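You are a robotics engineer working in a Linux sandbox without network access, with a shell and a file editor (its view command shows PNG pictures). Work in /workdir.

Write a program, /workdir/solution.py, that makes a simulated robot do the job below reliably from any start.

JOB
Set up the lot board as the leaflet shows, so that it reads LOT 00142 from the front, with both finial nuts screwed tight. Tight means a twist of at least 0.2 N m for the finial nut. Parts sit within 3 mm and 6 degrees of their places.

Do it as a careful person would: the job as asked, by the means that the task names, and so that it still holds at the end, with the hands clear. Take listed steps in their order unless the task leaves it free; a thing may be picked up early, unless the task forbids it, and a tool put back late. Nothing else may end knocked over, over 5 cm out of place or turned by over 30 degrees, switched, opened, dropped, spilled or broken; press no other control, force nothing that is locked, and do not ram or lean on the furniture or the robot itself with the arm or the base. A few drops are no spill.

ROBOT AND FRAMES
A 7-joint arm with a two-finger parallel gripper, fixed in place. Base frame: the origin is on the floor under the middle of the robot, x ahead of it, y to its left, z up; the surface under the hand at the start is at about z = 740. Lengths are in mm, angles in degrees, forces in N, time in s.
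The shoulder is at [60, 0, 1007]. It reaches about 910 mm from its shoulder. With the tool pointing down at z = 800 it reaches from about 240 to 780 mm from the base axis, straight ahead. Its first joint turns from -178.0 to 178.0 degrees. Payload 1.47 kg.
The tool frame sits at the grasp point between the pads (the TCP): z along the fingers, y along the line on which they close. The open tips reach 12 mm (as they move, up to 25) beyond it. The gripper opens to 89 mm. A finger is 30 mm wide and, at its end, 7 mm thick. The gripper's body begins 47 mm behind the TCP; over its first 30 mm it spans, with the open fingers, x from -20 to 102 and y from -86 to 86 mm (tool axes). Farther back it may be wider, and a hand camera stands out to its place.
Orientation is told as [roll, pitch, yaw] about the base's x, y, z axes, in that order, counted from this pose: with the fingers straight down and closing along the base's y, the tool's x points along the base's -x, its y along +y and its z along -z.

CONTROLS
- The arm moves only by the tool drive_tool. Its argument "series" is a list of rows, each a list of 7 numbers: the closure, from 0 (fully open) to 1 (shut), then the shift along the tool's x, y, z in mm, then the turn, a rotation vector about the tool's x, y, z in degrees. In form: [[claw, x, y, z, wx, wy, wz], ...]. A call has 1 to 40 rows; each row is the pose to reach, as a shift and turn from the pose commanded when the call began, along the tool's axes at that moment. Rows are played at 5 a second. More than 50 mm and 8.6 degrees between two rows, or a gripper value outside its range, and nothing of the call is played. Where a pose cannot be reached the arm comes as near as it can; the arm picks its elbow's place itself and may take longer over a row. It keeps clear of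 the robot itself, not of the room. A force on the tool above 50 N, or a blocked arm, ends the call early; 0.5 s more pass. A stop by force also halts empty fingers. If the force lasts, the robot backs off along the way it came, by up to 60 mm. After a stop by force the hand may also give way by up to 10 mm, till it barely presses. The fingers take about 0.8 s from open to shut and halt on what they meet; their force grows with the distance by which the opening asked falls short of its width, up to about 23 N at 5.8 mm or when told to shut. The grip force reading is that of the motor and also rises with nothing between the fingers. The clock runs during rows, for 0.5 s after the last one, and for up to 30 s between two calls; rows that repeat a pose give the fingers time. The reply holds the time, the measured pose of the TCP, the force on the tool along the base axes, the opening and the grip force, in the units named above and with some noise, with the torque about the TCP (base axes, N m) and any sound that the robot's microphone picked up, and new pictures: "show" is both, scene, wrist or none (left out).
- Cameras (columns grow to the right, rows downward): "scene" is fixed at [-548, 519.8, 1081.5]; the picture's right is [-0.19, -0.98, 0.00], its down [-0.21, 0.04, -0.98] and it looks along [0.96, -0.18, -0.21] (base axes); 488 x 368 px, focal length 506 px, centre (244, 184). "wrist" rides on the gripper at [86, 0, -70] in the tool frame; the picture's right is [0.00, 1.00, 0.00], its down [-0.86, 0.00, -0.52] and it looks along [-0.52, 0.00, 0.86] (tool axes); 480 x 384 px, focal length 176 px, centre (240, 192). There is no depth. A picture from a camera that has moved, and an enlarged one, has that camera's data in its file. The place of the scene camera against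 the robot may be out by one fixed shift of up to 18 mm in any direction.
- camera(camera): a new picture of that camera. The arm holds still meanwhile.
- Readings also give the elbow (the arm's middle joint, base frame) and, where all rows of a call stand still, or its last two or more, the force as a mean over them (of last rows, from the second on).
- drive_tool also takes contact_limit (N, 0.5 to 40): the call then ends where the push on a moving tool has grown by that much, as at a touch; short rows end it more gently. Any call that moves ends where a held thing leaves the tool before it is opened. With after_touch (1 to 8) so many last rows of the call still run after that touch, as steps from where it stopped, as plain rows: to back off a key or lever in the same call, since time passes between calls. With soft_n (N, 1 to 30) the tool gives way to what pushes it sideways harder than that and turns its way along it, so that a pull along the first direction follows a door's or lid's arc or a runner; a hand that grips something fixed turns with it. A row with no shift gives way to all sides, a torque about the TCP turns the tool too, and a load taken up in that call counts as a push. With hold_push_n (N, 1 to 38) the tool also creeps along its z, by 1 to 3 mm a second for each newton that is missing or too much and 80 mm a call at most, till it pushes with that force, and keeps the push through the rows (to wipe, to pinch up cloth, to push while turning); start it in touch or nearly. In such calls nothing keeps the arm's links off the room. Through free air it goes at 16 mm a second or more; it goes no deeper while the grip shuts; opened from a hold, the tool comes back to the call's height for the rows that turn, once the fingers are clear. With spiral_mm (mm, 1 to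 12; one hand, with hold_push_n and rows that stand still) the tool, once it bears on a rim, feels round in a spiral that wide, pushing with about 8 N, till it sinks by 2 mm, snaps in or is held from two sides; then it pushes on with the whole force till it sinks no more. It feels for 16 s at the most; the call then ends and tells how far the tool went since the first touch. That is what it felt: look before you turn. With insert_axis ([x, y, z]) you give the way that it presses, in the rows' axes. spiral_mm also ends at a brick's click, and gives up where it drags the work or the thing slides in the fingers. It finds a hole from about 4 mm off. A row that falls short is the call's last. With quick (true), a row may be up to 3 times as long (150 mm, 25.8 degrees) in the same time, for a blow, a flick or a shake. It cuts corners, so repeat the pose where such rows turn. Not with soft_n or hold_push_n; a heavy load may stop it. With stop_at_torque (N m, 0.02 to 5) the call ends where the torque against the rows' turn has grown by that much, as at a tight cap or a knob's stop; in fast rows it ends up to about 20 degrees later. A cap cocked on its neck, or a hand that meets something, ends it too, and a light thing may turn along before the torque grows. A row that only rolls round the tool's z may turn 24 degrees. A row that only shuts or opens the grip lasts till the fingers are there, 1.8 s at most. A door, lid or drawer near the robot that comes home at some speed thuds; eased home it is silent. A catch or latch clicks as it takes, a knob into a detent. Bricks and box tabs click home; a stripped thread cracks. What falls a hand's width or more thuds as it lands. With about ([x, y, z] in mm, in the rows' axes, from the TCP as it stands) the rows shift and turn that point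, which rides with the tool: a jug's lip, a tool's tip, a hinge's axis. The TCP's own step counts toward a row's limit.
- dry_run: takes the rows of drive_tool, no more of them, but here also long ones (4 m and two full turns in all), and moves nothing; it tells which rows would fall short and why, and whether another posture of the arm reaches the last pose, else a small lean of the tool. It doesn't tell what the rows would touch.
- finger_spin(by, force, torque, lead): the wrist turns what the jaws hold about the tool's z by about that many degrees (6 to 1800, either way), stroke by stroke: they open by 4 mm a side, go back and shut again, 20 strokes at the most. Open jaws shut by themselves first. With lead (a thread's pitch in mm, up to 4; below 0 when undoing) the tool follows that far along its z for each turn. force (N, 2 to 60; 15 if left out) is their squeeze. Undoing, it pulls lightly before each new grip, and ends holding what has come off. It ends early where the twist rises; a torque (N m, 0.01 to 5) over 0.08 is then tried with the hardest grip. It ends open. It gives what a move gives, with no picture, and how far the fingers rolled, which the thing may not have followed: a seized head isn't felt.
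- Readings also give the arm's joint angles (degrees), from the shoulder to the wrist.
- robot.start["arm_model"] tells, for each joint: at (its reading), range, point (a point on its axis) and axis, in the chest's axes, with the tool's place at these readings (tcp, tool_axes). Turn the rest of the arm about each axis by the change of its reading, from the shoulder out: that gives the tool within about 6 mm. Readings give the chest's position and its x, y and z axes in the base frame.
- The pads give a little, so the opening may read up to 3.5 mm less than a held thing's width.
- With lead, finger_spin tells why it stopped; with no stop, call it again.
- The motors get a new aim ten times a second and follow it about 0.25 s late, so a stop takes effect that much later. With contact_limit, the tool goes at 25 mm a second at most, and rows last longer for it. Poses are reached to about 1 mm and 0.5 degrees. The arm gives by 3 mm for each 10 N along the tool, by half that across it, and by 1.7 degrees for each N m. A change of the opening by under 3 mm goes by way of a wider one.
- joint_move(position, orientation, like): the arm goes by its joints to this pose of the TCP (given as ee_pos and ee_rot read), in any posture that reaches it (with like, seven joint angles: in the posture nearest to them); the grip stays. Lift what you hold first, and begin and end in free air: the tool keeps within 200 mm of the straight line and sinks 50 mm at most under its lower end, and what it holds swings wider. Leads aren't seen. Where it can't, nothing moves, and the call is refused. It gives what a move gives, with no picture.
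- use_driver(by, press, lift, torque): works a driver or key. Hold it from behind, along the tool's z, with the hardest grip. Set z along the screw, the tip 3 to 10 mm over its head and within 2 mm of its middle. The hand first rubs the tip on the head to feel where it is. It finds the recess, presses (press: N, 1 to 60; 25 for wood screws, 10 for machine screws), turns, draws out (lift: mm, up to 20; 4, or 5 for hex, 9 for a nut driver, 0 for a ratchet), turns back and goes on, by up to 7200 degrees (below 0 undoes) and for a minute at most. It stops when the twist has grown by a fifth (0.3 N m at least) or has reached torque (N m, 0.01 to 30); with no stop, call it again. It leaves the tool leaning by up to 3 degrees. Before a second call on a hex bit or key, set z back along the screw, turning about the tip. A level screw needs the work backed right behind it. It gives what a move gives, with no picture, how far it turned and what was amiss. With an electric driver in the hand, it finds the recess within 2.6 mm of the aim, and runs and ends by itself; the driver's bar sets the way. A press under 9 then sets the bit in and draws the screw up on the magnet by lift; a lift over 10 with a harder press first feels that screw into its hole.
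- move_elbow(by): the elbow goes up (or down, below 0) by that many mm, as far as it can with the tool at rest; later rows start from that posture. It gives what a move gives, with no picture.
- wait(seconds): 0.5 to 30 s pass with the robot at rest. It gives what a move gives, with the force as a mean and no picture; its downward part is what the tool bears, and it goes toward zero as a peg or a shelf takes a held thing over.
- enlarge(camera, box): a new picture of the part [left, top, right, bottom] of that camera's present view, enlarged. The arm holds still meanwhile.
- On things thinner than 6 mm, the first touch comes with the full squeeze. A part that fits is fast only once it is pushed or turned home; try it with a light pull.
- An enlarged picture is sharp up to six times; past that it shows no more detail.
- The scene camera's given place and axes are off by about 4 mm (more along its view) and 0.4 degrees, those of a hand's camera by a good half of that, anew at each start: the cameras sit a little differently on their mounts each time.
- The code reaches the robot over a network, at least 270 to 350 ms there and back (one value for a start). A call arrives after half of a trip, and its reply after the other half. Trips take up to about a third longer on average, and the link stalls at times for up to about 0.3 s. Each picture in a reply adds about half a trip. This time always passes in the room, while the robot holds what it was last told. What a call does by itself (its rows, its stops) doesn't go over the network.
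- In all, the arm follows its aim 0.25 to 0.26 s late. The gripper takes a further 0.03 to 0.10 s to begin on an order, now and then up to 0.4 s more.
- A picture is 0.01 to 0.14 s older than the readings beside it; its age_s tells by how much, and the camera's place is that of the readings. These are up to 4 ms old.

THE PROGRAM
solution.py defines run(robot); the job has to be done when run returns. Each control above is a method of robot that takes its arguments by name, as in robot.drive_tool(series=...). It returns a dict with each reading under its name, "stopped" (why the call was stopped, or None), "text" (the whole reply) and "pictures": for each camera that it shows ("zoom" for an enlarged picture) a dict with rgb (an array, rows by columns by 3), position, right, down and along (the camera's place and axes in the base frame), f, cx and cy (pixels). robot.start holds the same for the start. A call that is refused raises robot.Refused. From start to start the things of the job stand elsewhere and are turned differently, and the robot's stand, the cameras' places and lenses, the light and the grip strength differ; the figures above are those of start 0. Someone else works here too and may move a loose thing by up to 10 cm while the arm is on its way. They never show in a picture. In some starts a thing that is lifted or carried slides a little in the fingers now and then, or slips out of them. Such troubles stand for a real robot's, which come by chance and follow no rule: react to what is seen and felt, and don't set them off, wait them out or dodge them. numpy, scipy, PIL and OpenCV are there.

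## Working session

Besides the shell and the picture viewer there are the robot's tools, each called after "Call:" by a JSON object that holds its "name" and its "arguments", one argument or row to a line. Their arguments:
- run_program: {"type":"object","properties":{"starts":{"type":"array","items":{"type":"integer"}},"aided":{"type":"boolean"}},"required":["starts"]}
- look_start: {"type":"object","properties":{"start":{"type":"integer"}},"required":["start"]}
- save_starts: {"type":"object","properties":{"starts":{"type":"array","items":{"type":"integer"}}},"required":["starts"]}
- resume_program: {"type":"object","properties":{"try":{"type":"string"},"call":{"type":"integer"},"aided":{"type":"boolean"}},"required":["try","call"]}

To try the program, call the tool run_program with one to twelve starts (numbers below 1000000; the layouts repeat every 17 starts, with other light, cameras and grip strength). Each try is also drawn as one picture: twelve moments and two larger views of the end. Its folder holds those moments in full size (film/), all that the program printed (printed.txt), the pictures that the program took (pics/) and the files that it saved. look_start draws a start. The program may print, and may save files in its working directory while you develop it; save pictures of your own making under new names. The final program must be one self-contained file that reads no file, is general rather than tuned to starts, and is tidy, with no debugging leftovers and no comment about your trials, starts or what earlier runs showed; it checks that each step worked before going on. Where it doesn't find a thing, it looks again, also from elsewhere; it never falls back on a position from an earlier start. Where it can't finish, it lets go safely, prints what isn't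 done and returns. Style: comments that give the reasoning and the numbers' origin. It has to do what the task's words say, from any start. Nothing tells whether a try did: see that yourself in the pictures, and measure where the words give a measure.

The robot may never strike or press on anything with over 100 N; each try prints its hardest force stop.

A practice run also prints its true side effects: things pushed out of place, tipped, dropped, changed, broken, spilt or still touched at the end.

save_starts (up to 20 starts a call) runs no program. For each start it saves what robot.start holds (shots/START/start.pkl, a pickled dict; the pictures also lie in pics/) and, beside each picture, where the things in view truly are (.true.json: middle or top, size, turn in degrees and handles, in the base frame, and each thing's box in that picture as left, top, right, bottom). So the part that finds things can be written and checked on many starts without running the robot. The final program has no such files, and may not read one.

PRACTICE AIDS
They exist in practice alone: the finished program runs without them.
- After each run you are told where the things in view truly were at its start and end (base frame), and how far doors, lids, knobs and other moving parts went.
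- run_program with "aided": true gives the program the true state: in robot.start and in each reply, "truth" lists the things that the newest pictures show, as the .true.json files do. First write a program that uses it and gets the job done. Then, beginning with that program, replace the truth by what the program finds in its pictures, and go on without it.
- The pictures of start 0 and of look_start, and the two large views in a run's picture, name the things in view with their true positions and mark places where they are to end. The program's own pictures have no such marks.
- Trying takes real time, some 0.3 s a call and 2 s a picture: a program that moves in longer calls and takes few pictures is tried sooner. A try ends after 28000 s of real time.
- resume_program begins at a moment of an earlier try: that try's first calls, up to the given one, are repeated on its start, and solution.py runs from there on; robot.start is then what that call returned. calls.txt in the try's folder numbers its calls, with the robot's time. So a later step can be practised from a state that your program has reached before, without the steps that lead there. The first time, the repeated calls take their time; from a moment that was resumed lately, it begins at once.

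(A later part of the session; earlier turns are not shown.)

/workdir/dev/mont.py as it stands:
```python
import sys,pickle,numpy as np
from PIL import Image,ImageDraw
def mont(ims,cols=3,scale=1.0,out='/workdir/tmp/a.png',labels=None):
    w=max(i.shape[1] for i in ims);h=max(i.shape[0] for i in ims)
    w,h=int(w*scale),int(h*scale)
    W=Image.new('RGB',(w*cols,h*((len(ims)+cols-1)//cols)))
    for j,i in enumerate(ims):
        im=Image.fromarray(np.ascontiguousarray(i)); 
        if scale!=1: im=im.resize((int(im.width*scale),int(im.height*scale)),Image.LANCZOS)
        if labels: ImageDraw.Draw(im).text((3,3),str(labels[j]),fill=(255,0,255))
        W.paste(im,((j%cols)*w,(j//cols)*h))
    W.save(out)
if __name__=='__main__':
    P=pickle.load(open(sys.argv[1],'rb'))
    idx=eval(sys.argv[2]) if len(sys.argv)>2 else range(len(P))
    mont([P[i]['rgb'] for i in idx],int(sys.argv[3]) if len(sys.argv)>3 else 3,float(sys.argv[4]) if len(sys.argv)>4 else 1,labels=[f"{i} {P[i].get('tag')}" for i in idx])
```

```bash
cd /workdir && wc dev/*.py && cat dev/p1_see.py
```

```text
   23    61  1446 dev/d2.py
  100   226  5266 dev/dims.py
   32   114  1759 dev/f1.py
   16    60   914 dev/mont.py
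  588  3519 26107 dev/p1_see.py
  181   909  7597 dev/p2_arm.py
  459  2725 23925 dev/p3_job.py
   20    94  1240 dev/t1.py
   20    68   914 dev/t1b.py
   14    60   733 dev/t2.py
   52   154  2740 dev/util.py
   64   197  3512 dev/x_base.py
 1569  8187 76153 total
"""Sets up the lot board: tiles 0 0 1 4 2, the header bar, then both finial nuts.

Everything is found with the wrist camera: colour templates give a rough place, and
fitting a thing's edges gives the exact one. Lengths are in mm, angles in degrees.
A pose is a 4 x 4 matrix. A thing's own frame has its origin in the middle of its
foot, x along it (to the right as one reads it), z up, and its front towards -y.
"""
import cv2
import numpy as np
from scipy.optimize import least_squares
from scipy.spatial.transform import Rotation

# ---------------------------------------------------------------- the job's parts
NUMBER = "00142"
TABLE = 740.0                    # height of the table, as the task gives it

# Sizes measured on the parts.
TILE_W, TILE_T, TILE_H = 40.0, 6.0, 72.0
HOLDER_PITCH, HOLDER_FLOOR, HOLDER_TOP = 56.0, 6.0, 24.0
SLOT_PITCH, SLOT_FLOOR, SLOT_MOUTH = 50.0, 24.0, 72.0
STUD_X, POST_TOP, STUD_TOP = 142.0, 98.0, 139.0
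BAR_L, BAR_T, BAR_H = 312.0, 22.0, 28.0
NUT_D, NUT_H = 26.0, 34.0
SHEET_W, SHEET_H, SHEET_LEAN = 420.0, 297.0, 27.0   # the leaflet: A3, leaning back

# The leaflet gives each digit a colour. These are the hues in the plane of
# log(red/green) and log(green/blue), seen from the table's colour. 0 is white.
TILE_HUES = {"1": 84, "2": 53, "4": 153, "7": -127, "9": -38}


# ---------------------------------------------------------------- geometry
def pose(xyz=(0, 0, 0), yaw=0.0, pitch=0.0, roll=0.0):
    T = np.eye(4)
    T[:3, :3] = Rotation.from_euler("xyz", [roll, pitch, yaw], degrees=True).as_matrix()
    T[:3, 3] = xyz
    return T


def shift(x=0.0, y=0.0, z=0.0):
    return pose((x, y, z))


def nudge(six):
    """The pose made by three shifts and a rotation vector."""
    T = np.eye(4)
    T[:3, :3] = Rotation.from_rotvec(six[3:], degrees=True).as_matrix()
    T[:3, 3] = six[:3]
    return T


def six_of(T):
    return np.r_[T[:3, 3], Rotation.from_matrix(T[:3, :3]).as_rotvec(degrees=True)]


def inv(T):
    return np.linalg.inv(T)


def apply(T, points):
    return np.asarray(points, float) @ T[:3, :3].T + T[:3, 3]


def wrap(angle):
    return (angle + 180.0) % 360.0 - 180.0


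def yaw_of(T):
    """Taken from the y axis, which stays level when a hand or a part leans."""
    return np.degrees(np.arctan2(-T[0, 1], T[1, 1]))


def gap(A, B):
    return np.linalg.norm(A[:3, 3] - B[:3, 3])


def lattice(xs, ys, zs):
    return np.stack(np.meshgrid(xs, ys, zs, indexing="ij"), -1).reshape(-1, 3).astype(float)


def box(x, y, z):
    """Low and high corner; a single number stands for the range from -n to n."""
    return np.array([(-v, v) if np.isscalar(v) else sorted(v) for v in (x, y, z)], float).T


def hidden(points, boxes, eye):
    """Which points have one of the boxes between them and the eye."""
    ray = eye - points
    ray[np.abs(ray) < 1e-6] = 1e-6
    out = np.zeros(len(points), bool)
    for low, high in boxes:
        a, b = (low + 0.05 - points) / ray, (high - 0.05 - points) / ray
        enter, leave = np.minimum(a, b).max(1), np.maximum(a, b).min(1)
        out |= (leave > enter) & (leave > 0) & (enter < 1)
    return out


class Shape:
    """Boxes, upright rods (x, y, radius, z0, z1), level rings and balls (x, y, z, radius)."""

    def __init__(self, boxes=(), rods=(), rings=(), balls=(), spacing=4.0):
        self.boxes, self.rods, self.rings, self.balls = boxes, rods, rings, balls
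        self.points, self.tangents = [np.zeros((0, 3))], [np.zeros((0, 3))]
        for low, high in boxes:
            for axis in range(3):
                count = max(2, round((high[axis] - low[axis]) / spacing))
                along = low[axis] + (np.arange(count) + 0.5) / count * (high[axis] - low[axis])
                edge = lattice(*[along if k == axis else (low[k], high[k]) for k in range(3)])
                self.points.append(edge)
                self.tangents.append(np.tile(np.eye(3)[axis], (len(edge), 1)))

    def outline(self, eye):
        """The points on edges that show from the eye, and each edge's direction."""
        points, tangents = list(self.points), list(self.tangents)
        turn = np.radians(np.arange(0, 360, 10))[:, None]
        ex, ey, ez = np.eye(3)
        circles = [(np.array([x, y, z]), r, ex, ey) for x, y, z, r in self.rings]
        for *centre, r in self.balls:
            view = eye - centre
            sine = r / np.linalg.norm(view)
            view = view * sine / r
            u = np.cross(view, ey) / np.linalg.norm(np.cross(view, ey))
            circles.append((centre + view * r * sine, r * np.sqrt(1 - sine ** 2), u, np.cross(view, u)))
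        for centre, r, u, v in circles:
            points.append(centre + r * (np.cos(turn) * u + np.sin(turn) * v))
            tangents.append(np.cos(turn) * v - np.sin(turn) * u)
        for x, y, r, z0, z1 in self.rods:
            side = np.cross(eye - (x, y, 0), ez)
            for sign in (-1, 1):
                points.append(lattice([x], [y], np.linspace(z0, z1, 10))
                              + sign * r * side / max(np.linalg.norm(side), 1e-6))
                tangents.append(np.tile(ez, (10, 1)))
        points, tangents = np.vstack(points), np.vstack(tangents)
        seen = ~hidden(points, self.boxes, eye)
        ray = (eye - points) / np.linalg.norm(eye - points, axis=1, keepdims=True)
        for *centre, r in self.balls:
            ahead = ((centre - points) * ray).sum(1)
            miss = np.linalg.norm(centre - points - ahead[:, None] * ray, axis=1)
            seen &= (ahead < 0) | (miss > r - 0.1)
        for x, y, r, z0, z1 in self.rods:
            probe = points + ray
            seen &= ((np.hypot(probe[:, 0] - x, probe[:, 1] - y) > r - 0.05)
                     | (probe[:, 2] > z1) | (probe[:, 2] < z0 - 2))
        return points[seen], tangents[seen]


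def tile_box(x=0.0, z=0.0):
    return box((x - TILE_W / 2, x + TILE_W / 2), TILE_T / 2, (z, z + TILE_H))


def slot_x(slot):
    return (slot - 2) * SLOT_PITCH


def frame_shape(tiles=0, bar=False):
    """The frame with its first tiles in, and with the header bar on."""
    boxes = [box(165, 48, (0, 15)), box(156, 18.5, (15, SLOT_FLOOR)),
             box(131, (3.6, 8.3), (SLOT_FLOOR, SLOT_MOUTH))]
    for x in (-STUD_X, STUD_X):
        boxes.append(box((x - 10.7, x + 10.7), 10.7, (SLOT_FLOOR, POST_TOP)))
    for x in slot_x(np.arange(6) - 0.5):        # the brass strips flare forward at the top
        boxes.append(box((x - 8, x + 8), (-6.5, -3.5), (SLOT_FLOOR, 66)))
        boxes.append(box((x - 8, x + 8), (-8.5, -5.5), (SLOT_MOUTH - 1, SLOT_MOUTH)))
    boxes += [tile_box(slot_x(slot), SLOT_FLOOR) for slot in range(tiles)]
    if bar:
        boxes.append(box(BAR_L / 2, BAR_T / 2, (POST_TOP, POST_TOP + BAR_H)))
    rods = [(x, 0, 4, POST_TOP + 3 + BAR_H * bar, STUD_TOP - 2) for x in (-STUD_X, STUD_X)]
    return Shape(boxes, rods)


def holder_length(places):
    return places * HOLDER_PITCH + 8


def holder_shape(places, tile_xs=()):
    half = holder_length(places) / 2
    boxes = [box(half, 25, (0, HOLDER_FLOOR))]
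    boxes += [box(half, (side * 3.5, side * 16), (HOLDER_FLOOR, HOLDER_TOP)) for side in (-1, 1)]
    return Shape(boxes + [tile_box(x, HOLDER_FLOOR) for x in tile_xs])


TILE = Shape([tile_box()], spacing=1.5)
BAR = Shape([box(BAR_L / 2, BAR_T / 2, (0, BAR_H))],
            rings=[(x, 0, BAR_H, 5) for x in (-STUD_X, STUD_X)])
NUT = Shape(rods=[(0, 0, 12.9, 1, 14)], rings=[(0, 0, 0, 12.9), (0, 0, 15, 12.9)],
            balls=[(0, 0, 23, 11)])
SHEET = Shape([box(SHEET_W / 2, (0, 1), (0, SHEET_H))], spacing=8.0)


def tip_reach(opening):
    """How far the fingertips lie beyond the TCP: 24.5 mm when near shut, 12 when open."""
    return np.interp(opening, [30, 50, 70, 89], [24.5, 23, 19, 12])


def hand_boxes(opening):
    """Fingers, knuckles and palm in the tool frame, as far as the camera sees them."""
    tip, half = tip_reach(opening), opening / 2
    boxes = [box(40, 75, (-120, -47))]
    for side in (-1, 1):
        boxes.append(box(17, (side * (half - 0.5), side * (half + 11)), (-50, tip + 1.5)))
        boxes.append(box(22, (side * (half + 1), side * (half + 24)), (-50, tip - 28)))
        boxes.append(box(22, (side * 12, side * (half + 55)), (-60, tip - 52)))
    return boxes


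# ---------------------------------------------------------------- pictures
def ramp(value, zero, one):
    return np.clip((value - zero) / (one - zero), 0, 1)


# How much a colour (brightness, red over green, green over blue, each as a logarithm
# and less the table's) looks like a material. Each ramp lies between the values
# measured on that material and on the one most like it.
MATERIALS = {
    "table": lambda l, a, b: ramp(np.hypot(a, b), 0.09, 0.05),
    "dark wood": lambda l, a, b: (ramp(a, 0.05, 0.11) * ramp(b, 0.2, 0.13) * ramp(b, -0.2, -0.13)),
    "light wood": lambda l, a, b: (ramp(a, 0.07, 0.12) * ramp(b, 0.11, 0.18) * ramp(b, 0.45, 0.35)),
    "brass": lambda l, a, b: ramp(b, 0.28, 0.42) * ramp(a, -0.1, 0.0) * ramp(a, 0.38, 0.28),
    "paper": lambda l, a, b: (ramp(b, -0.02, -0.06) * ramp(l, -0.45, -0.25)
                              * ramp(np.hypot(a, b), 0.3, 0.22) * ramp(a, 0.06, 0.02)),
}


def tile_colour(digit):
    if digit == "0":
        return MATERIALS["paper"]

    def likeness(l, a, b):
        off = np.abs(wrap(np.degrees(np.arctan2(b, a)) - TILE_HUES[digit]))
        least = 0.38 if digit in "12" else 0.22     # the woods share these two hues, but paler
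        return ramp(off, 19, 12) * ramp(np.hypot(a, b), least - 0.05, least + 0.05)
    return likeness


MATERIALS.update({digit: tile_colour(digit) for digit in ["0", *TILE_HUES]})


class Optics:
    """What is learnt about this camera: its error on the mount and the table's tint in it."""

    def __init__(self):
        self.mount = np.zeros(6)
        self.tint = None


class View:
    """One wrist picture, with the hand's pose and opening at that time."""

    def __init__(self, picture, tool, opening, optics):
        self.tool, self.optics = tool, optics
        self.f, self.centre = picture["f"], np.array([picture["cx"], picture["cy"]])
        self.given = np.eye(4)
        self.given[:3] = np.column_stack([picture[k] for k in ("right", "down", "along", "position")])
        logs = np.log(cv2.GaussianBlur(picture["rgb"].astype(np.float32), (0, 0), 0.7) + 8)
        self.colour = np.dstack([logs.mean(2), logs[..., 0] - logs[..., 1], logs[..., 1] - logs[..., 2]])
        self.size = np.array(self.colour.shape[1::-1])
        self.screens = [(tool, hand_boxes(opening))]        # poses and boxes that block the view

    def camera(self, mount=None):
        return self.given @ nudge(self.optics.mount if mount is None else mount)

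    def eye(self):
        return self.camera()[:3, 3]

    def project(self, points, mount=None):
        """Pixels and depths."""
        local = apply(inv(self.camera(mount)), points)
        return self.centre + self.f * local[:, :2] / np.maximum(local[:, 2:], 1.0), local[:, 2]

    def shows(self, points, margin=2):
        """Which points lie in the picture and not behind the hand."""
        pixels, depth = self.project(points)
        seen = (depth > 20) & (pixels > margin).all(1) & (pixels < self.size - margin).all(1)
        for T, boxes in self.screens:
            seen[seen] = ~hidden(apply(inv(T), points[seen]), boxes, apply(inv(T), self.eye()))
        return seen

    def sample(self, pixels):
        """Colours at a 2-D array of pixel positions (a pixel's middle is at .5)."""
        pixels = (pixels - 0.5).astype(np.float32)
        return cv2.remap(self.colour, pixels[..., 0], pixels[..., 1], cv2.INTER_LINEAR,
                         borderMode=cv2.BORDER_REPLICATE)

    def colours(self, points):
        """Colours at these points less the table's, whose brightness varies by picture."""
        thin = self.colour[::4, ::4].reshape(-1, 3)
        table = np.linalg.norm(thin[:, 1:] - self.optics.tint[1:], axis=1) < 0.04
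        level = np.median(thin[table, 0]) if table.mean() > 0.03 else self.optics.tint[0]
        pixels = self.project(points)[0]
        padded = np.resize(pixels, (len(pixels) // 1000 + 1, 1000, 2))   # remap wants a sheet
        return self.sample(padded).reshape(-1, 3)[:len(pixels)] - [level, *self.optics.tint[1:]]


def table_tint(colours):
    """The commonest tan among these colours; floor, walls and paper are all greyer."""
    tan = colours[(colours[:, 2] > 0.08) & (colours[:, 2] < 0.45) & (colours[:, 0] > 4.2)]
    if len(tan) < 20:
        return np.median(colours, 0)
    tint = np.percentile(tan, [50, 70], axis=0)[[0, 0, 1], [0, 1, 2]]
    for _ in range(6):
        distance = np.linalg.norm(tan[:, 1:] - tint[1:], axis=1)
        tint = np.median(tan[distance <= max(0.035, distance.min())], 0)
    return tint


def likeness(views, points, *materials):
    """For each material how much each point looks like it, over the views; NaN if unseen."""
    total, count = np.zeros((len(materials), len(points))), np.zeros(len(points))
    for view in views:
        seen = view.shows(points)
        if seen.any():
            colours = view.colours(points[seen]).T
            total[:, seen] += [MATERIALS[name](*colours) for name in materials]
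            count += seen
    return total / np.where(count > 0, count, np.nan)


def share(views, points, material):
    """The share of the points seen that look like the material; 0 if few are seen."""
    values = likeness(views, points, material)[0]
    return np.nanmean(values) if np.isfinite(values).mean() > 0.25 else 0.0


# ---------------------------------------------------------------- exact places: edges
def find_edges(view, shape, T, reach):
    """For each outline point in view, the nearest clear edge within reach (mm) across it."""
    points, tangents = shape.outline(apply(inv(T), view.eye()))
    world = apply(T, points)
    pixels, depth = view.project(world)
    along = view.project(apply(T, points + tangents))[0] - pixels
    length = np.linalg.norm(along, axis=1)
    keep = view.shows(world, margin=4) & (length * depth / view.f > 0.25)    # not seen end on
    if not keep.any():
        return None
    points, pixels, scale = points[keep], pixels[keep], depth[keep] / view.f
    along = along[keep] / length[keep, None]
    across = along[:, ::-1] * [-1, 1]
    radius = np.clip(reach / scale, 2, 40)[:, None]
    steps = np.arange(-np.ceil(radius.max()) - 1.5, np.ceil(radius.max()) + 1.6, 0.5)
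    line = pixels[:, None] + across[:, None] * steps[:, None]
    profile = np.mean([view.sample(line + k * along[:, None]) for k in (-1.5, 0, 1.5)], 0)
    # Shadows change only the brightness, so a change of colour counts for more.
    slope = np.linalg.norm((profile[:, 2:] - profile[:, :-2]) * [1, 2, 2], axis=2)
    before, here, after = slope[:, :-2], slope[:, 1:-1], slope[:, 2:]
    steps = steps[2:-2]
    peak = (here >= before) & (here > after) & (here > 0.035) & (np.abs(steps) <= radius)
    score = peak * np.minimum(here, 0.25) * np.exp(-(steps / radius) ** 2)
    pick = np.arange(len(score)), score.argmax(1)
    bend = np.minimum(before[pick] - 2 * here[pick] + after[pick], -1e-6)
    offset = steps[pick[1]] + 0.25 * (before[pick] - after[pick]) / bend
    found = score[pick] > 0
    target = pixels + across * offset[:, None]
    return dict(view=view, count=len(points), points=points[found], target=target[found],
                across=across[found], scale=scale[found])


ON_TABLE, UPRIGHT, IN_FINGERS = (0, 1, 5), (0, 1), (0, 1, 2, 4)     # free parts of a nudge


def fit(views, shape, T, free=ON_TABLE, reaches=(5, 3, 2, 1), calibrate=False):
    """Moves the pose until the shape's edges lie on the pictures' edges.

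    Returns the pose and the share of the outline that has an edge right on it. With
    calibrate, the camera's error on its mount is solved for as well.
    """
    optics, free, support = views[0].optics, list(free), 0.0
    for reach in reaches:
        matches = [m for m in (find_edges(view, shape, T, reach) for view in views) if m]
        if sum(len(m["points"]) for m in matches) < 12:
            return T, 0.0

        def unpack(x):
            step = np.zeros(6)
            step[free] = x[:len(free)]
            return T @ nudge(step), optics.mount + (x[len(free):] if calibrate else 0)

        def misses(x):
            moved, mount = unpack(x)
            out = [((m["view"].project(apply(moved, m["points"]), mount)[0] - m["target"])
                    * m["across"]).sum(1) * m["scale"] for m in matches]
            # Weak pulls keep what the pictures don't fix; the mount is good to
            # some 3 mm and 0.3 degrees.
            return np.concatenate(out + [0.05 * x, mount * [0.1, 0.1, 0.1, 1, 1, 1] * calibrate])

        solved = least_squares(misses, np.zeros(len(free) + 6 * calibrate), loss="cauchy",
                               f_scale=reach / 4, max_nfev=15)
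        T, optics.mount = unpack(solved.x)
        scale = np.concatenate([m["scale"] for m in matches])
        close = np.abs(solved.fun[:len(scale)]) < np.maximum(0.6, 0.8 * scale)
        support = close.sum() / sum(m["count"] for m in matches)
    return T, support


# ---------------------------------------------------------------- rough places: colour
CELL = 3.0      # mm; a quarter of the narrowest band that a template tests


class Plan:
    """A square of the table as seen from above."""

    def __init__(self, views, middle, half):
        self.views = views
        self.axis = np.arange(-half, half + 1, CELL)
        self.cells = lattice(middle[0] + self.axis, middle[1] + self.axis, [TABLE])
        self.taken = np.zeros(len(self.cells), bool)

    def maps(self, height, *materials):
        values = np.nan_to_num(likeness(self.views, self.cells + [0, 0, height], *materials))
        values[:, self.taken] = 0
        return values.reshape(len(materials), len(self.axis), -1).astype(np.float32)

    def take(self, T, x, y):
        """Leaves a rectangle that is already explained out of later searches."""
        low, high = box(x, y, 1e3)
        local = apply(inv(T), self.cells)
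        self.taken |= ((local > low) & (local < high)).all(1)

    def match(self, terms, size, yaws, count=3):
        """The best few places as (score, pose).

        A term is (map, region, weight): the map's mean over the region, which is a
        test of a thing's own x and y.
        """
        ticks = np.arange(-np.ceil(size / CELL), np.ceil(size / CELL) + 1) * CELL
        cells = lattice(ticks, ticks, [0])
        best = np.full(terms[0][0].shape, -np.inf)
        best_yaw = np.zeros_like(best)
        for yaw in yaws:
            x, y, _ = apply(pose(yaw=-yaw), cells).T
            score = 0
            for values, region, weight in terms:
                kernel = region(x, y).reshape(len(ticks), -1).astype(np.float32)
                score = score + weight * cv2.filter2D(values, -1, kernel / kernel.sum(),
                                                      borderType=cv2.BORDER_CONSTANT)
            best_yaw[score > best] = yaw
            best = np.maximum(best, score)
        best, found = best.ravel(), []
        for _ in range(count):
            k = best.argmax()
            found.append((best[k], pose(self.cells[k], best_yaw.flat[k])))
            best[np.linalg.norm(self.cells - self.cells[k], axis=1) < max(25, size / 5)] = -np.inf
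        return found

    def match_slab(self, values, length, width, count=3):
        """An oblong of one material with none of it at its sides or ends.

        The bands start 9 mm out, as side faces show there when seen at a slant.
        """
        a, b = length / 2, width / 2
        terms = [(values, lambda x, y: (abs(x) < a) & (abs(y) < b), 1.0),
                 (values, lambda x, y: (abs(x) < a) & (abs(abs(y) - b - 15) < 6), -0.7),
                 (values, lambda x, y: (abs(abs(x) - a - 12) < 9) & (abs(y) < b), -0.3)]
        return self.match(terms, np.hypot(a + 22, b + 22), np.arange(0, 180, 2.5), count)


ROUGH = (9, 6, 4, 3, 2)     # edge reaches from a template's place, which is good to some 8 mm
ABOUT_TURN = pose(yaw=180)


def best_fit(views, shape, candidates, least_score, free=ON_TABLE):
    """Of the template matches, the one whose edges fit best; None if none does."""
    fits = [(*fit(views, shape, T, free, ROUGH), score) for score, T in candidates
            if score > least_score]
    fits = [(support + score, T) for T, support, score in fits if support > 0.3]
    return max(fits, key=lambda pair: pair[0])[1] if fits else None


def find_frame(plan, shape):
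    """The frame's pose. Its front is the side that has the brass strips."""
    T = best_fit(plan.views, shape, plan.match_slab(plan.maps(10, "dark wood")[0], 330, 96), 0.45)
    if T is None:
        return None
    return max((fit(plan.views, shape, T @ turn, reaches=(3, 2))[0] for turn in (np.eye(4), ABOUT_TURN)),
               key=lambda T: front_brass(plan.views, T))


def front_brass(views, T):
    tops = lattice(np.add.outer(slot_x(np.arange(6) - 0.5), [-4, 0, 4]).ravel(), [-7], [SLOT_MOUTH])
    return share(views, apply(T, tops), "brass")


def find_leaflet(plan):
    """The pose of the sheet's lower edge, where paper meets table over 420 mm."""
    paper, table = plan.maps(0, "paper", "table")
    half = SHEET_W / 2
    terms = [(paper, lambda x, y: (abs(x) < half) & (abs(y - 9) < 9), 1.0),
             (paper, lambda x, y: (abs(x) < half) & (abs(y + 9) < 9), -1.0),
             (paper, lambda x, y: (abs(abs(x) - half - 20) < 15) & (abs(y - 9) < 9), -0.5),
             (plan.maps(0, "dark wood")[0], lambda x, y: (abs(x) < half) & (abs(y - 80) < 40), 1.0)]
    score, T = plan.match(terms, half + 40, np.arange(0, 360, 3), 1)[0]
    return T if score > 0.45 else None


def find_bar(plan):
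    """The header bar's pose, which end is which not yet known."""
    wood = plan.maps(BAR_H / 2, "dark wood")[0]
    return best_fit(plan.views, BAR, plan.match_slab(wood, BAR_L, BAR_T), 0.4)


def find_nuts(plan):
    """Brass dots with table around them, which the frame's and the leaflet's brass lacks."""
    brass, table = plan.maps(NUT_H / 2, "brass", "table")
    terms = [(brass, lambda x, y: np.hypot(x, y) < 11, 1.0),
             (table, lambda x, y: abs(np.hypot(x, y) - 27) < 5, 0.6),
             (brass, lambda x, y: abs(np.hypot(x, y) - 27) < 5, -1.0)]
    return [T for score, T in plan.match(terms, 33, [0], 2) if score > 1.15]      # full marks: 1.6


def read_tiles(views, T, places):
    """The tiles that stand in a holder, as (digit, x), told by the colour of their tops."""
    half = holder_length(places) / 2
    xs = np.arange(-half, half + 1)
    digits = ["0", *TILE_HUES]
    tops = apply(T, lattice(xs, [0], [HOLDER_FLOOR + TILE_H - 1.5]))
    window = np.r_[np.full(6, -0.5), np.ones(41), np.full(6, -0.5)] / 41
    scores = np.array([np.convolve(row, window, "same")
                       for row in np.nan_to_num(likeness(views, tops, *digits))])
    tiles = []
    while scores.max() > 0.45:
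        row, k = np.unravel_index(scores.argmax(), scores.shape)
        tiles.append((digits[row], xs[k]))
        scores[:, np.abs(xs - xs[k]) < TILE_W] = 0
    return sorted(tiles, key=lambda tile: tile[1])


def fit_holder(views, T, places):
    """A holder's pose and tiles from a rough place; the tiles hide its far side and so bias that."""
    usual = holder_shape(places, (np.arange(places) - (places - 1) / 2) * HOLDER_PITCH)
    starts = [T @ pose((0, y, 0), yaw) for y in (-7, 0, 7) for yaw in (-2, 2)]
    T = max((fit(views, usual, start, reaches=(6, 4, 2)) for start in starts), key=lambda f: f[1])[0]
    return T, read_tiles(views, T, places)


def find_holders(plan, count=2):
    """The holders as (pose, places, tiles); the set has one for three tiles and one for four."""
    holders = []
    for _ in range(count):
        wood = plan.maps(HOLDER_TOP / 2, "light wood", *TILE_HUES)
        wood = np.minimum(wood[0] + 0.5 * wood[1:].sum(0), 1)       # tiles hide part of the wood
        # The short template also fits inside the long holder, so length earns a bonus.
        score, T, places = max(((*plan.match_slab(wood, holder_length(places), 44, 1)[0], places)
                                for places in (3, 4)), key=lambda c: c[0] + 0.04 * c[2])
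        if score > 0.35:
            T, tiles = fit_holder(plan.views, T, places)
            plan.take(T, holder_length(places) / 2 + 10, 35)
            holders.append((T, places, tiles))
    return holders


def face_brightness(view, T, xs, y, zs):
    """Brightness over the face of a thing that the view sees, and whether that is its front."""
    front = apply(inv(T), view.eye())[1] < 0
    points = apply(T, lattice(xs, [-y if front else y], zs))
    return view.colours(points)[view.shows(points), 0], front


def tile_facing(view, T):
    """The tile's pose, turned if need be so that its digit is on the front; None if unclear."""
    light, front = face_brightness(view, T, np.arange(-15, 16), TILE_T / 2, np.arange(26, 60))
    if len(light) < 500:
        return None
    ink = np.mean(light < np.percentile(light, 80) - 0.5)       # a digit inks a sixth or so
    note('ink', round(ink, 3), front)
    if 0.02 < ink < 0.05:
        return None
    return T if (ink >= 0.05) == front else T @ ABOUT_TURN


def bar_facing(view, T):
    """The bar's pose, turned so that the pale LOT plate is on its front; None if unclear."""
    zs = np.arange(8, 21)
    middle, front = face_brightness(view, T, np.arange(-32, 33), BAR_T / 2, zs)
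    flanks, _ = face_brightness(view, T, np.r_[-75:-50, 50:75], BAR_T / 2, zs)
    if len(middle) < 400 or len(flanks) < 200:
        return None
    paler = np.percentile(middle, 70) - np.percentile(flanks, 70)
    note('paler', round(paler, 3), front)
    if 0.2 < paler < 0.35:
        return None
    return T if (paler >= 0.35) == front else T @ ABOUT_TURN


def note(*a):
    print(*[np.round(x, 2).tolist() if isinstance(x, (np.ndarray, float, np.floating)) else x for x in a])


def tell(T):
    return np.r_[T[:3, 3], yaw_of(T)]
```

```bash
cd /workdir && cat dev/p2_arm.py dev/util.py dev/build.sh
```

```text
# ---------------------------------------------------------------- the arm
SHOULDER = np.array([60.0, 0.0])
FINGERS_DOWN = np.diag([-1.0, 1.0, -1.0, 1.0])
CAMERA_ON_HAND = np.array([86.0, 0.0, -70.0])
FULL_OPENING = 88.5


class Trouble(Exception):
    """A step has failed in a way that another try may mend."""


class Dropped(Trouble):
    """The thing in the fingers has left them."""


class GiveUp(Exception):
    """The job can't be finished."""


def hand(xyz, yaw, lean=0.0):
    """A tool pose with the fingers down; lean swings their tips towards the camera's side."""
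    return pose(xyz, yaw) @ FINGERS_DOWN @ pose(pitch=lean)


def raised(T, by):
    return shift(z=by) @ T


def at_height(T, z):
    return raised(T, z - T[2, 3])


def polar(T):
    x, y = T[:2, 3] - SHOULDER
    return np.hypot(x, y), np.degrees(np.arctan2(y, x))


def from_polar(radius, bearing, z):
    return np.r_[SHOULDER + radius * pose(yaw=bearing)[:2, 0], z]


def wrist_roll(T):
    """Roughly the last joint's angle at a pose, with the elbow up. It ends at 175 degrees."""
    return wrap(polar(T)[1] - yaw_of(T) - 180)


def hand_hull(opening):
    """Points on the hand in the tool frame, from the sizes that the task gives."""
    tip, half = tip_reach(opening), opening / 2
    both = np.array([-1, 1])
    return np.vstack([
        lattice([-15, 0, 15], both * (half + 7), [tip, tip - 15]),
        lattice([-17, 0, 17], both * (half + 18), [tip - 30, tip - 50]),
        lattice([-20, 0, 20], np.linspace(-1, 1, 11) * (55 + 0.7 * half), [-47, -77]),
        lattice(np.linspace(20, 102, 8), np.linspace(-24, 24, 5), [-47, -75, -100]),
        lattice([-45, 0, 45], [-50, 0, 50], [-100, -150, -200])])


class Arm:
    """Moves to poses in the base frame, always reckoned from the measured pose."""

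    def __init__(self, robot):
        self.robot, self.optics = robot, Optics()
        self.claw = 0.0
        self.load = None        # the Part in the fingers
        self.read(robot.start)

    def read(self, reply):
        self.reply = reply
        roll, pitch, yaw = reply["ee_rot"]
        self.T = pose(reply["ee_pos"], yaw, pitch, roll) @ FINGERS_DOWN
        self.opening = reply["gripper_width"]
        return reply

    def drive(self, poses, **options):
        """Plays the poses as rows; tells whether the call was stopped early."""
        rows = [[float(self.claw), *map(float, six_of(inv(self.T) @ T))] for T in poses]
        try:
            reply = self.read(self.robot.drive_tool(series=rows, **options))
        except self.robot.Refused as why:
            raise Trouble(f"the arm refused a move: {why}")
        if reply["stopped"] and 'as much as was asked' not in reply["stopped"]:
            note('STOP', reply["stopped"], tell(self.T), self.opening, reply['time_s'])
        if self.load and self.opening < self.load.thickness - 4:     # pads give 3.5 mm at most
            raise Dropped(f"the {self.load.name} slipped out of the fingers")
        return bool(reply["stopped"])

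    def follow(self, poses, **options):
        """Plays a path of any length; tells whether it was stopped early."""
        while poses:
            # A call takes 40 rows, and a rotation vector less than half a turn.
            count = 1
            while (count < min(len(poses), 40)
                   and np.linalg.norm(six_of(inv(self.T) @ poses[count])[3:]) < 160):
                count += 1
            if self.drive(poses[:count], **options):
                return True
            if gap(self.T, poses[count - 1]) > 15:
                raise Trouble("the arm fell short of a pose")
            poses = poses[count:]
        return False

    def line(self, goal, step=30.0, **options):
        """A straight move in steps of so many mm; tells whether it was stopped early."""
        move = six_of(inv(self.T) @ goal)
        count = int(max(np.linalg.norm(move[:3]) / step, np.linalg.norm(move[3:]) / 6)) + 1
        return self.follow([self.T @ nudge(move * (k + 1) / count) for k in range(count)], **options)

    def free_line(self, goal, step=30.0):
        if self.line(goal, step):
            raise Trouble(f"a move was stopped: {self.reply['stopped']}")

    def settle(self, goal, point=(0, 0, 0), within=0.5):
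        """Corrects the joints' play until a point in the tool frame is where it should be."""
        for _ in range(4):
            if (np.linalg.norm((apply(self.T, point) - apply(goal, point))[..., :2], axis=-1).max() < within
                    and gap(self.T, goal) < 1.5):
                break
            self.free_line(goal)

    def swing_path(self, goal, inset=0.0):
        """An arc round the shoulder, eased at both ends, that keeps the wrist within its range.

        inset draws the middle of the arc towards the shoulder.
        """
        def parts(T):
            return np.array([*polar(T), T[2, 3], wrist_roll(T)])

        def tilt(T):
            return six_of(inv(hand(T[:3, 3], yaw_of(T))) @ T)

        start, end = parts(self.T), parts(goal)
        joint = self.reply["joint angles"][6]
        start[3] = joint + wrap(start[3] - joint)
        change, tilting = end - start, tilt(goal) - tilt(self.T)
        length = np.linalg.norm([abs(change[0]) + 3 * inset, change[2],
                                 np.radians(change[1]) * max(start[0], end[0])])
        turn = np.linalg.norm([change[1] - change[3], *tilting[3:]])
        count = int(1.57 * max(length / 42, turn / 7)) + 1        # easing peaks at pi/2 of the mean
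        poses = []
        for t in (1 - np.cos(np.pi * np.arange(1, count + 1) / count)) / 2:
            radius, bearing, z, roll = start + t * change
            poses.append(hand(from_polar(radius - inset * np.sin(np.pi * t), bearing, z),
                              bearing - roll - 180) @ nudge(tilt(self.T) + t * tilting))
        return poses

    def open_to(self, opening):
        claw = np.clip(1 - opening / FULL_OPENING, 0, 1)
        if claw != self.claw:
            self.claw = claw
            self.drive([self.T] * 4)

    def look(self, points=None, margin=15.0):
        """A wrist picture, enlarged to the given points plus a margin in mm."""
        if points is None:
            return self.picture((100, 0, 380, 224))         # all that lies above the fingertips
        camera = self.T @ self.mounting
        local = apply(inv(camera), points)
        depth = np.maximum(local[:, 2:], 30)
        pixels = self.lens[1:] + self.lens[0] * local[:, :2] / depth
        pad = self.lens[0] * margin / depth
        size = 2 * self.lens[1:]
        low, high = np.clip((pixels - pad).min(0), 0, size), np.clip((pixels + pad).max(0), 0, size)
        half = size / 2 * np.clip(((high - low) / size).max(), 1 / 6, 1)    # sharp up to six times
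        middle = np.clip((low + high) / 2, half, size - half)
        return self.picture((*(middle - half), *(middle + half)))

    def picture(self, area):
        picture = self.robot.enlarge(camera="wrist", box=[int(round(v)) for v in area])["pictures"]["zoom"]
        view = View(picture, self.T, self.opening, self.optics)
        DUMP.append(dict(tool=self.T, opening=self.opening, mount=self.optics.mount.copy(), tint=self.optics.tint))
        if self.load:
            view.screens.append((self.T @ self.load.in_hand, self.load.screen))
        return view

    def learn_camera(self):
        picture = self.robot.start["pictures"]["wrist"]
        self.mounting = inv(self.T) @ View(picture, self.T, self.opening, self.optics).given
        self.lens = np.array([picture["f"], picture["cx"], picture["cy"]])

import glob,json,os,pickle,numpy as np
from PIL import Image
from mont import mont
def load(run,skip_scene=True):
    out=[]
    d=(glob.glob(f'/workdir/runs/{run}') or glob.glob(f'/workdir/runs/{run}*'))[0]
    for f in sorted(glob.glob(d+'/pics/*.png'),key=lambda f:int(os.path.basename(f).split('_')[0])):
        if skip_scene and 'scene' in f: continue
        c=json.load(open(f[:-4]+'.json'))
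        for k in ('position','right','down','along'): c[k]=np.array(c[k],float)
        c['rgb']=np.array(Image.open(f).convert('RGB')); c['tag']=os.path.basename(f)[:-4]
        out.append(c)
    return out
import cv2
from scipy.spatial.transform import Rotation as Rot
def Rz(a): return Rot.from_euler('z',a,degrees=True).as_matrix()
def proj(c,P):
    d=np.asarray(P,float)-c['position']; z=d@c['along']
    return np.stack([c['cx']+c['f']*(d@c['right'])/z,c['cy']+c['f']*(d@c['down'])/z],-1)
def ortho(c,o,ax,ay,xr,yr,s,grid=10):
    xs=np.arange(xr[0],xr[1],1/s); ys=np.arange(yr[1],yr[0],-1/s)
    P=o+xs[None,:,None]*ax+ys[:,None,None]*ay
    uv=proj(c,P).astype(np.float32)-0.5
    im=cv2.remap(c['rgb'],uv[...,0],uv[...,1],cv2.INTER_CUBIC)
    im=(255*(im/255.)**0.7).astype(np.uint8)
    for x in range(int(np.ceil(xr[0]/grid))*grid,int(xr[1]),grid):
        u=int((x-xr[0])*s); im[::6,u]=(0,255,255); cv2.putText(im,str(x),(u+1,10),0,0.35,(0,255,0))
    for y in range(int(np.ceil(yr[0]/grid))*grid,int(yr[1]),grid):
        v=min(int((yr[1]-y)*s),im.shape[0]-1); im[v,::6]=(0,255,255); cv2.putText(im,str(y),(1,v-1),0,0.35,(0,255,0))
    return im
def truth(start):
    T={}
    for c in ('scene','wrist'):
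        for t in json.load(open(f'/workdir/shots/{start%17}/pics/000_{c}.true.json'))['things']:
            T[(t['name'],tuple(t['centre']))]=t
    out={}
    for t in T.values(): out.setdefault(t['name'].replace('number ','').replace(' tile','').replace('lot board ','').replace('finial ','').replace(' bar',''),[]).append((np.array(t['centre']),t['yaw']))
    return out
SURV=[(s,f'008_start{s}/') for s in (0,1,2)]+[(s,f'009_start{s}/') for s in (20,21,22,23,24,25,26,27,28,30,32,33)]
def views_of(S,pics,optics=None,opening=89):
    optics=optics or S.Optics()
    MOUNT=np.eye(4); MOUNT[:3]=np.c_[[0,1,0],[-.8563,0,-.5166],[-.5166,0,.8563],[86,0,-70]]
    V=[]
    for c in pics:
        v=S.View(c,np.eye(4),opening,optics); v=S.View(c,v.given@np.linalg.inv(MOUNT),opening,optics); v.rgb=c['rgb']; V.append(v)
    return V
def draw(S,v,items):
    im=(255*(v.rgb/255.)**.8).astype(np.uint8)
    for shape,T in items:
        P,_=shape.outline(S.apply(S.inv(T),v.eye())); W=S.apply(T,P); W=W[v.shows(W)]
        for u,w in v.project(W)[0]: im[int(w),int(u)]=(0,255,255); im[int(w)-1,int(u)]=(0,0,255)
    return im
cd /workdir/dev; cat p1_see.py p2_arm.py p3_job.py > ../solution.py; python3 -m py_compile ../solution.py
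```

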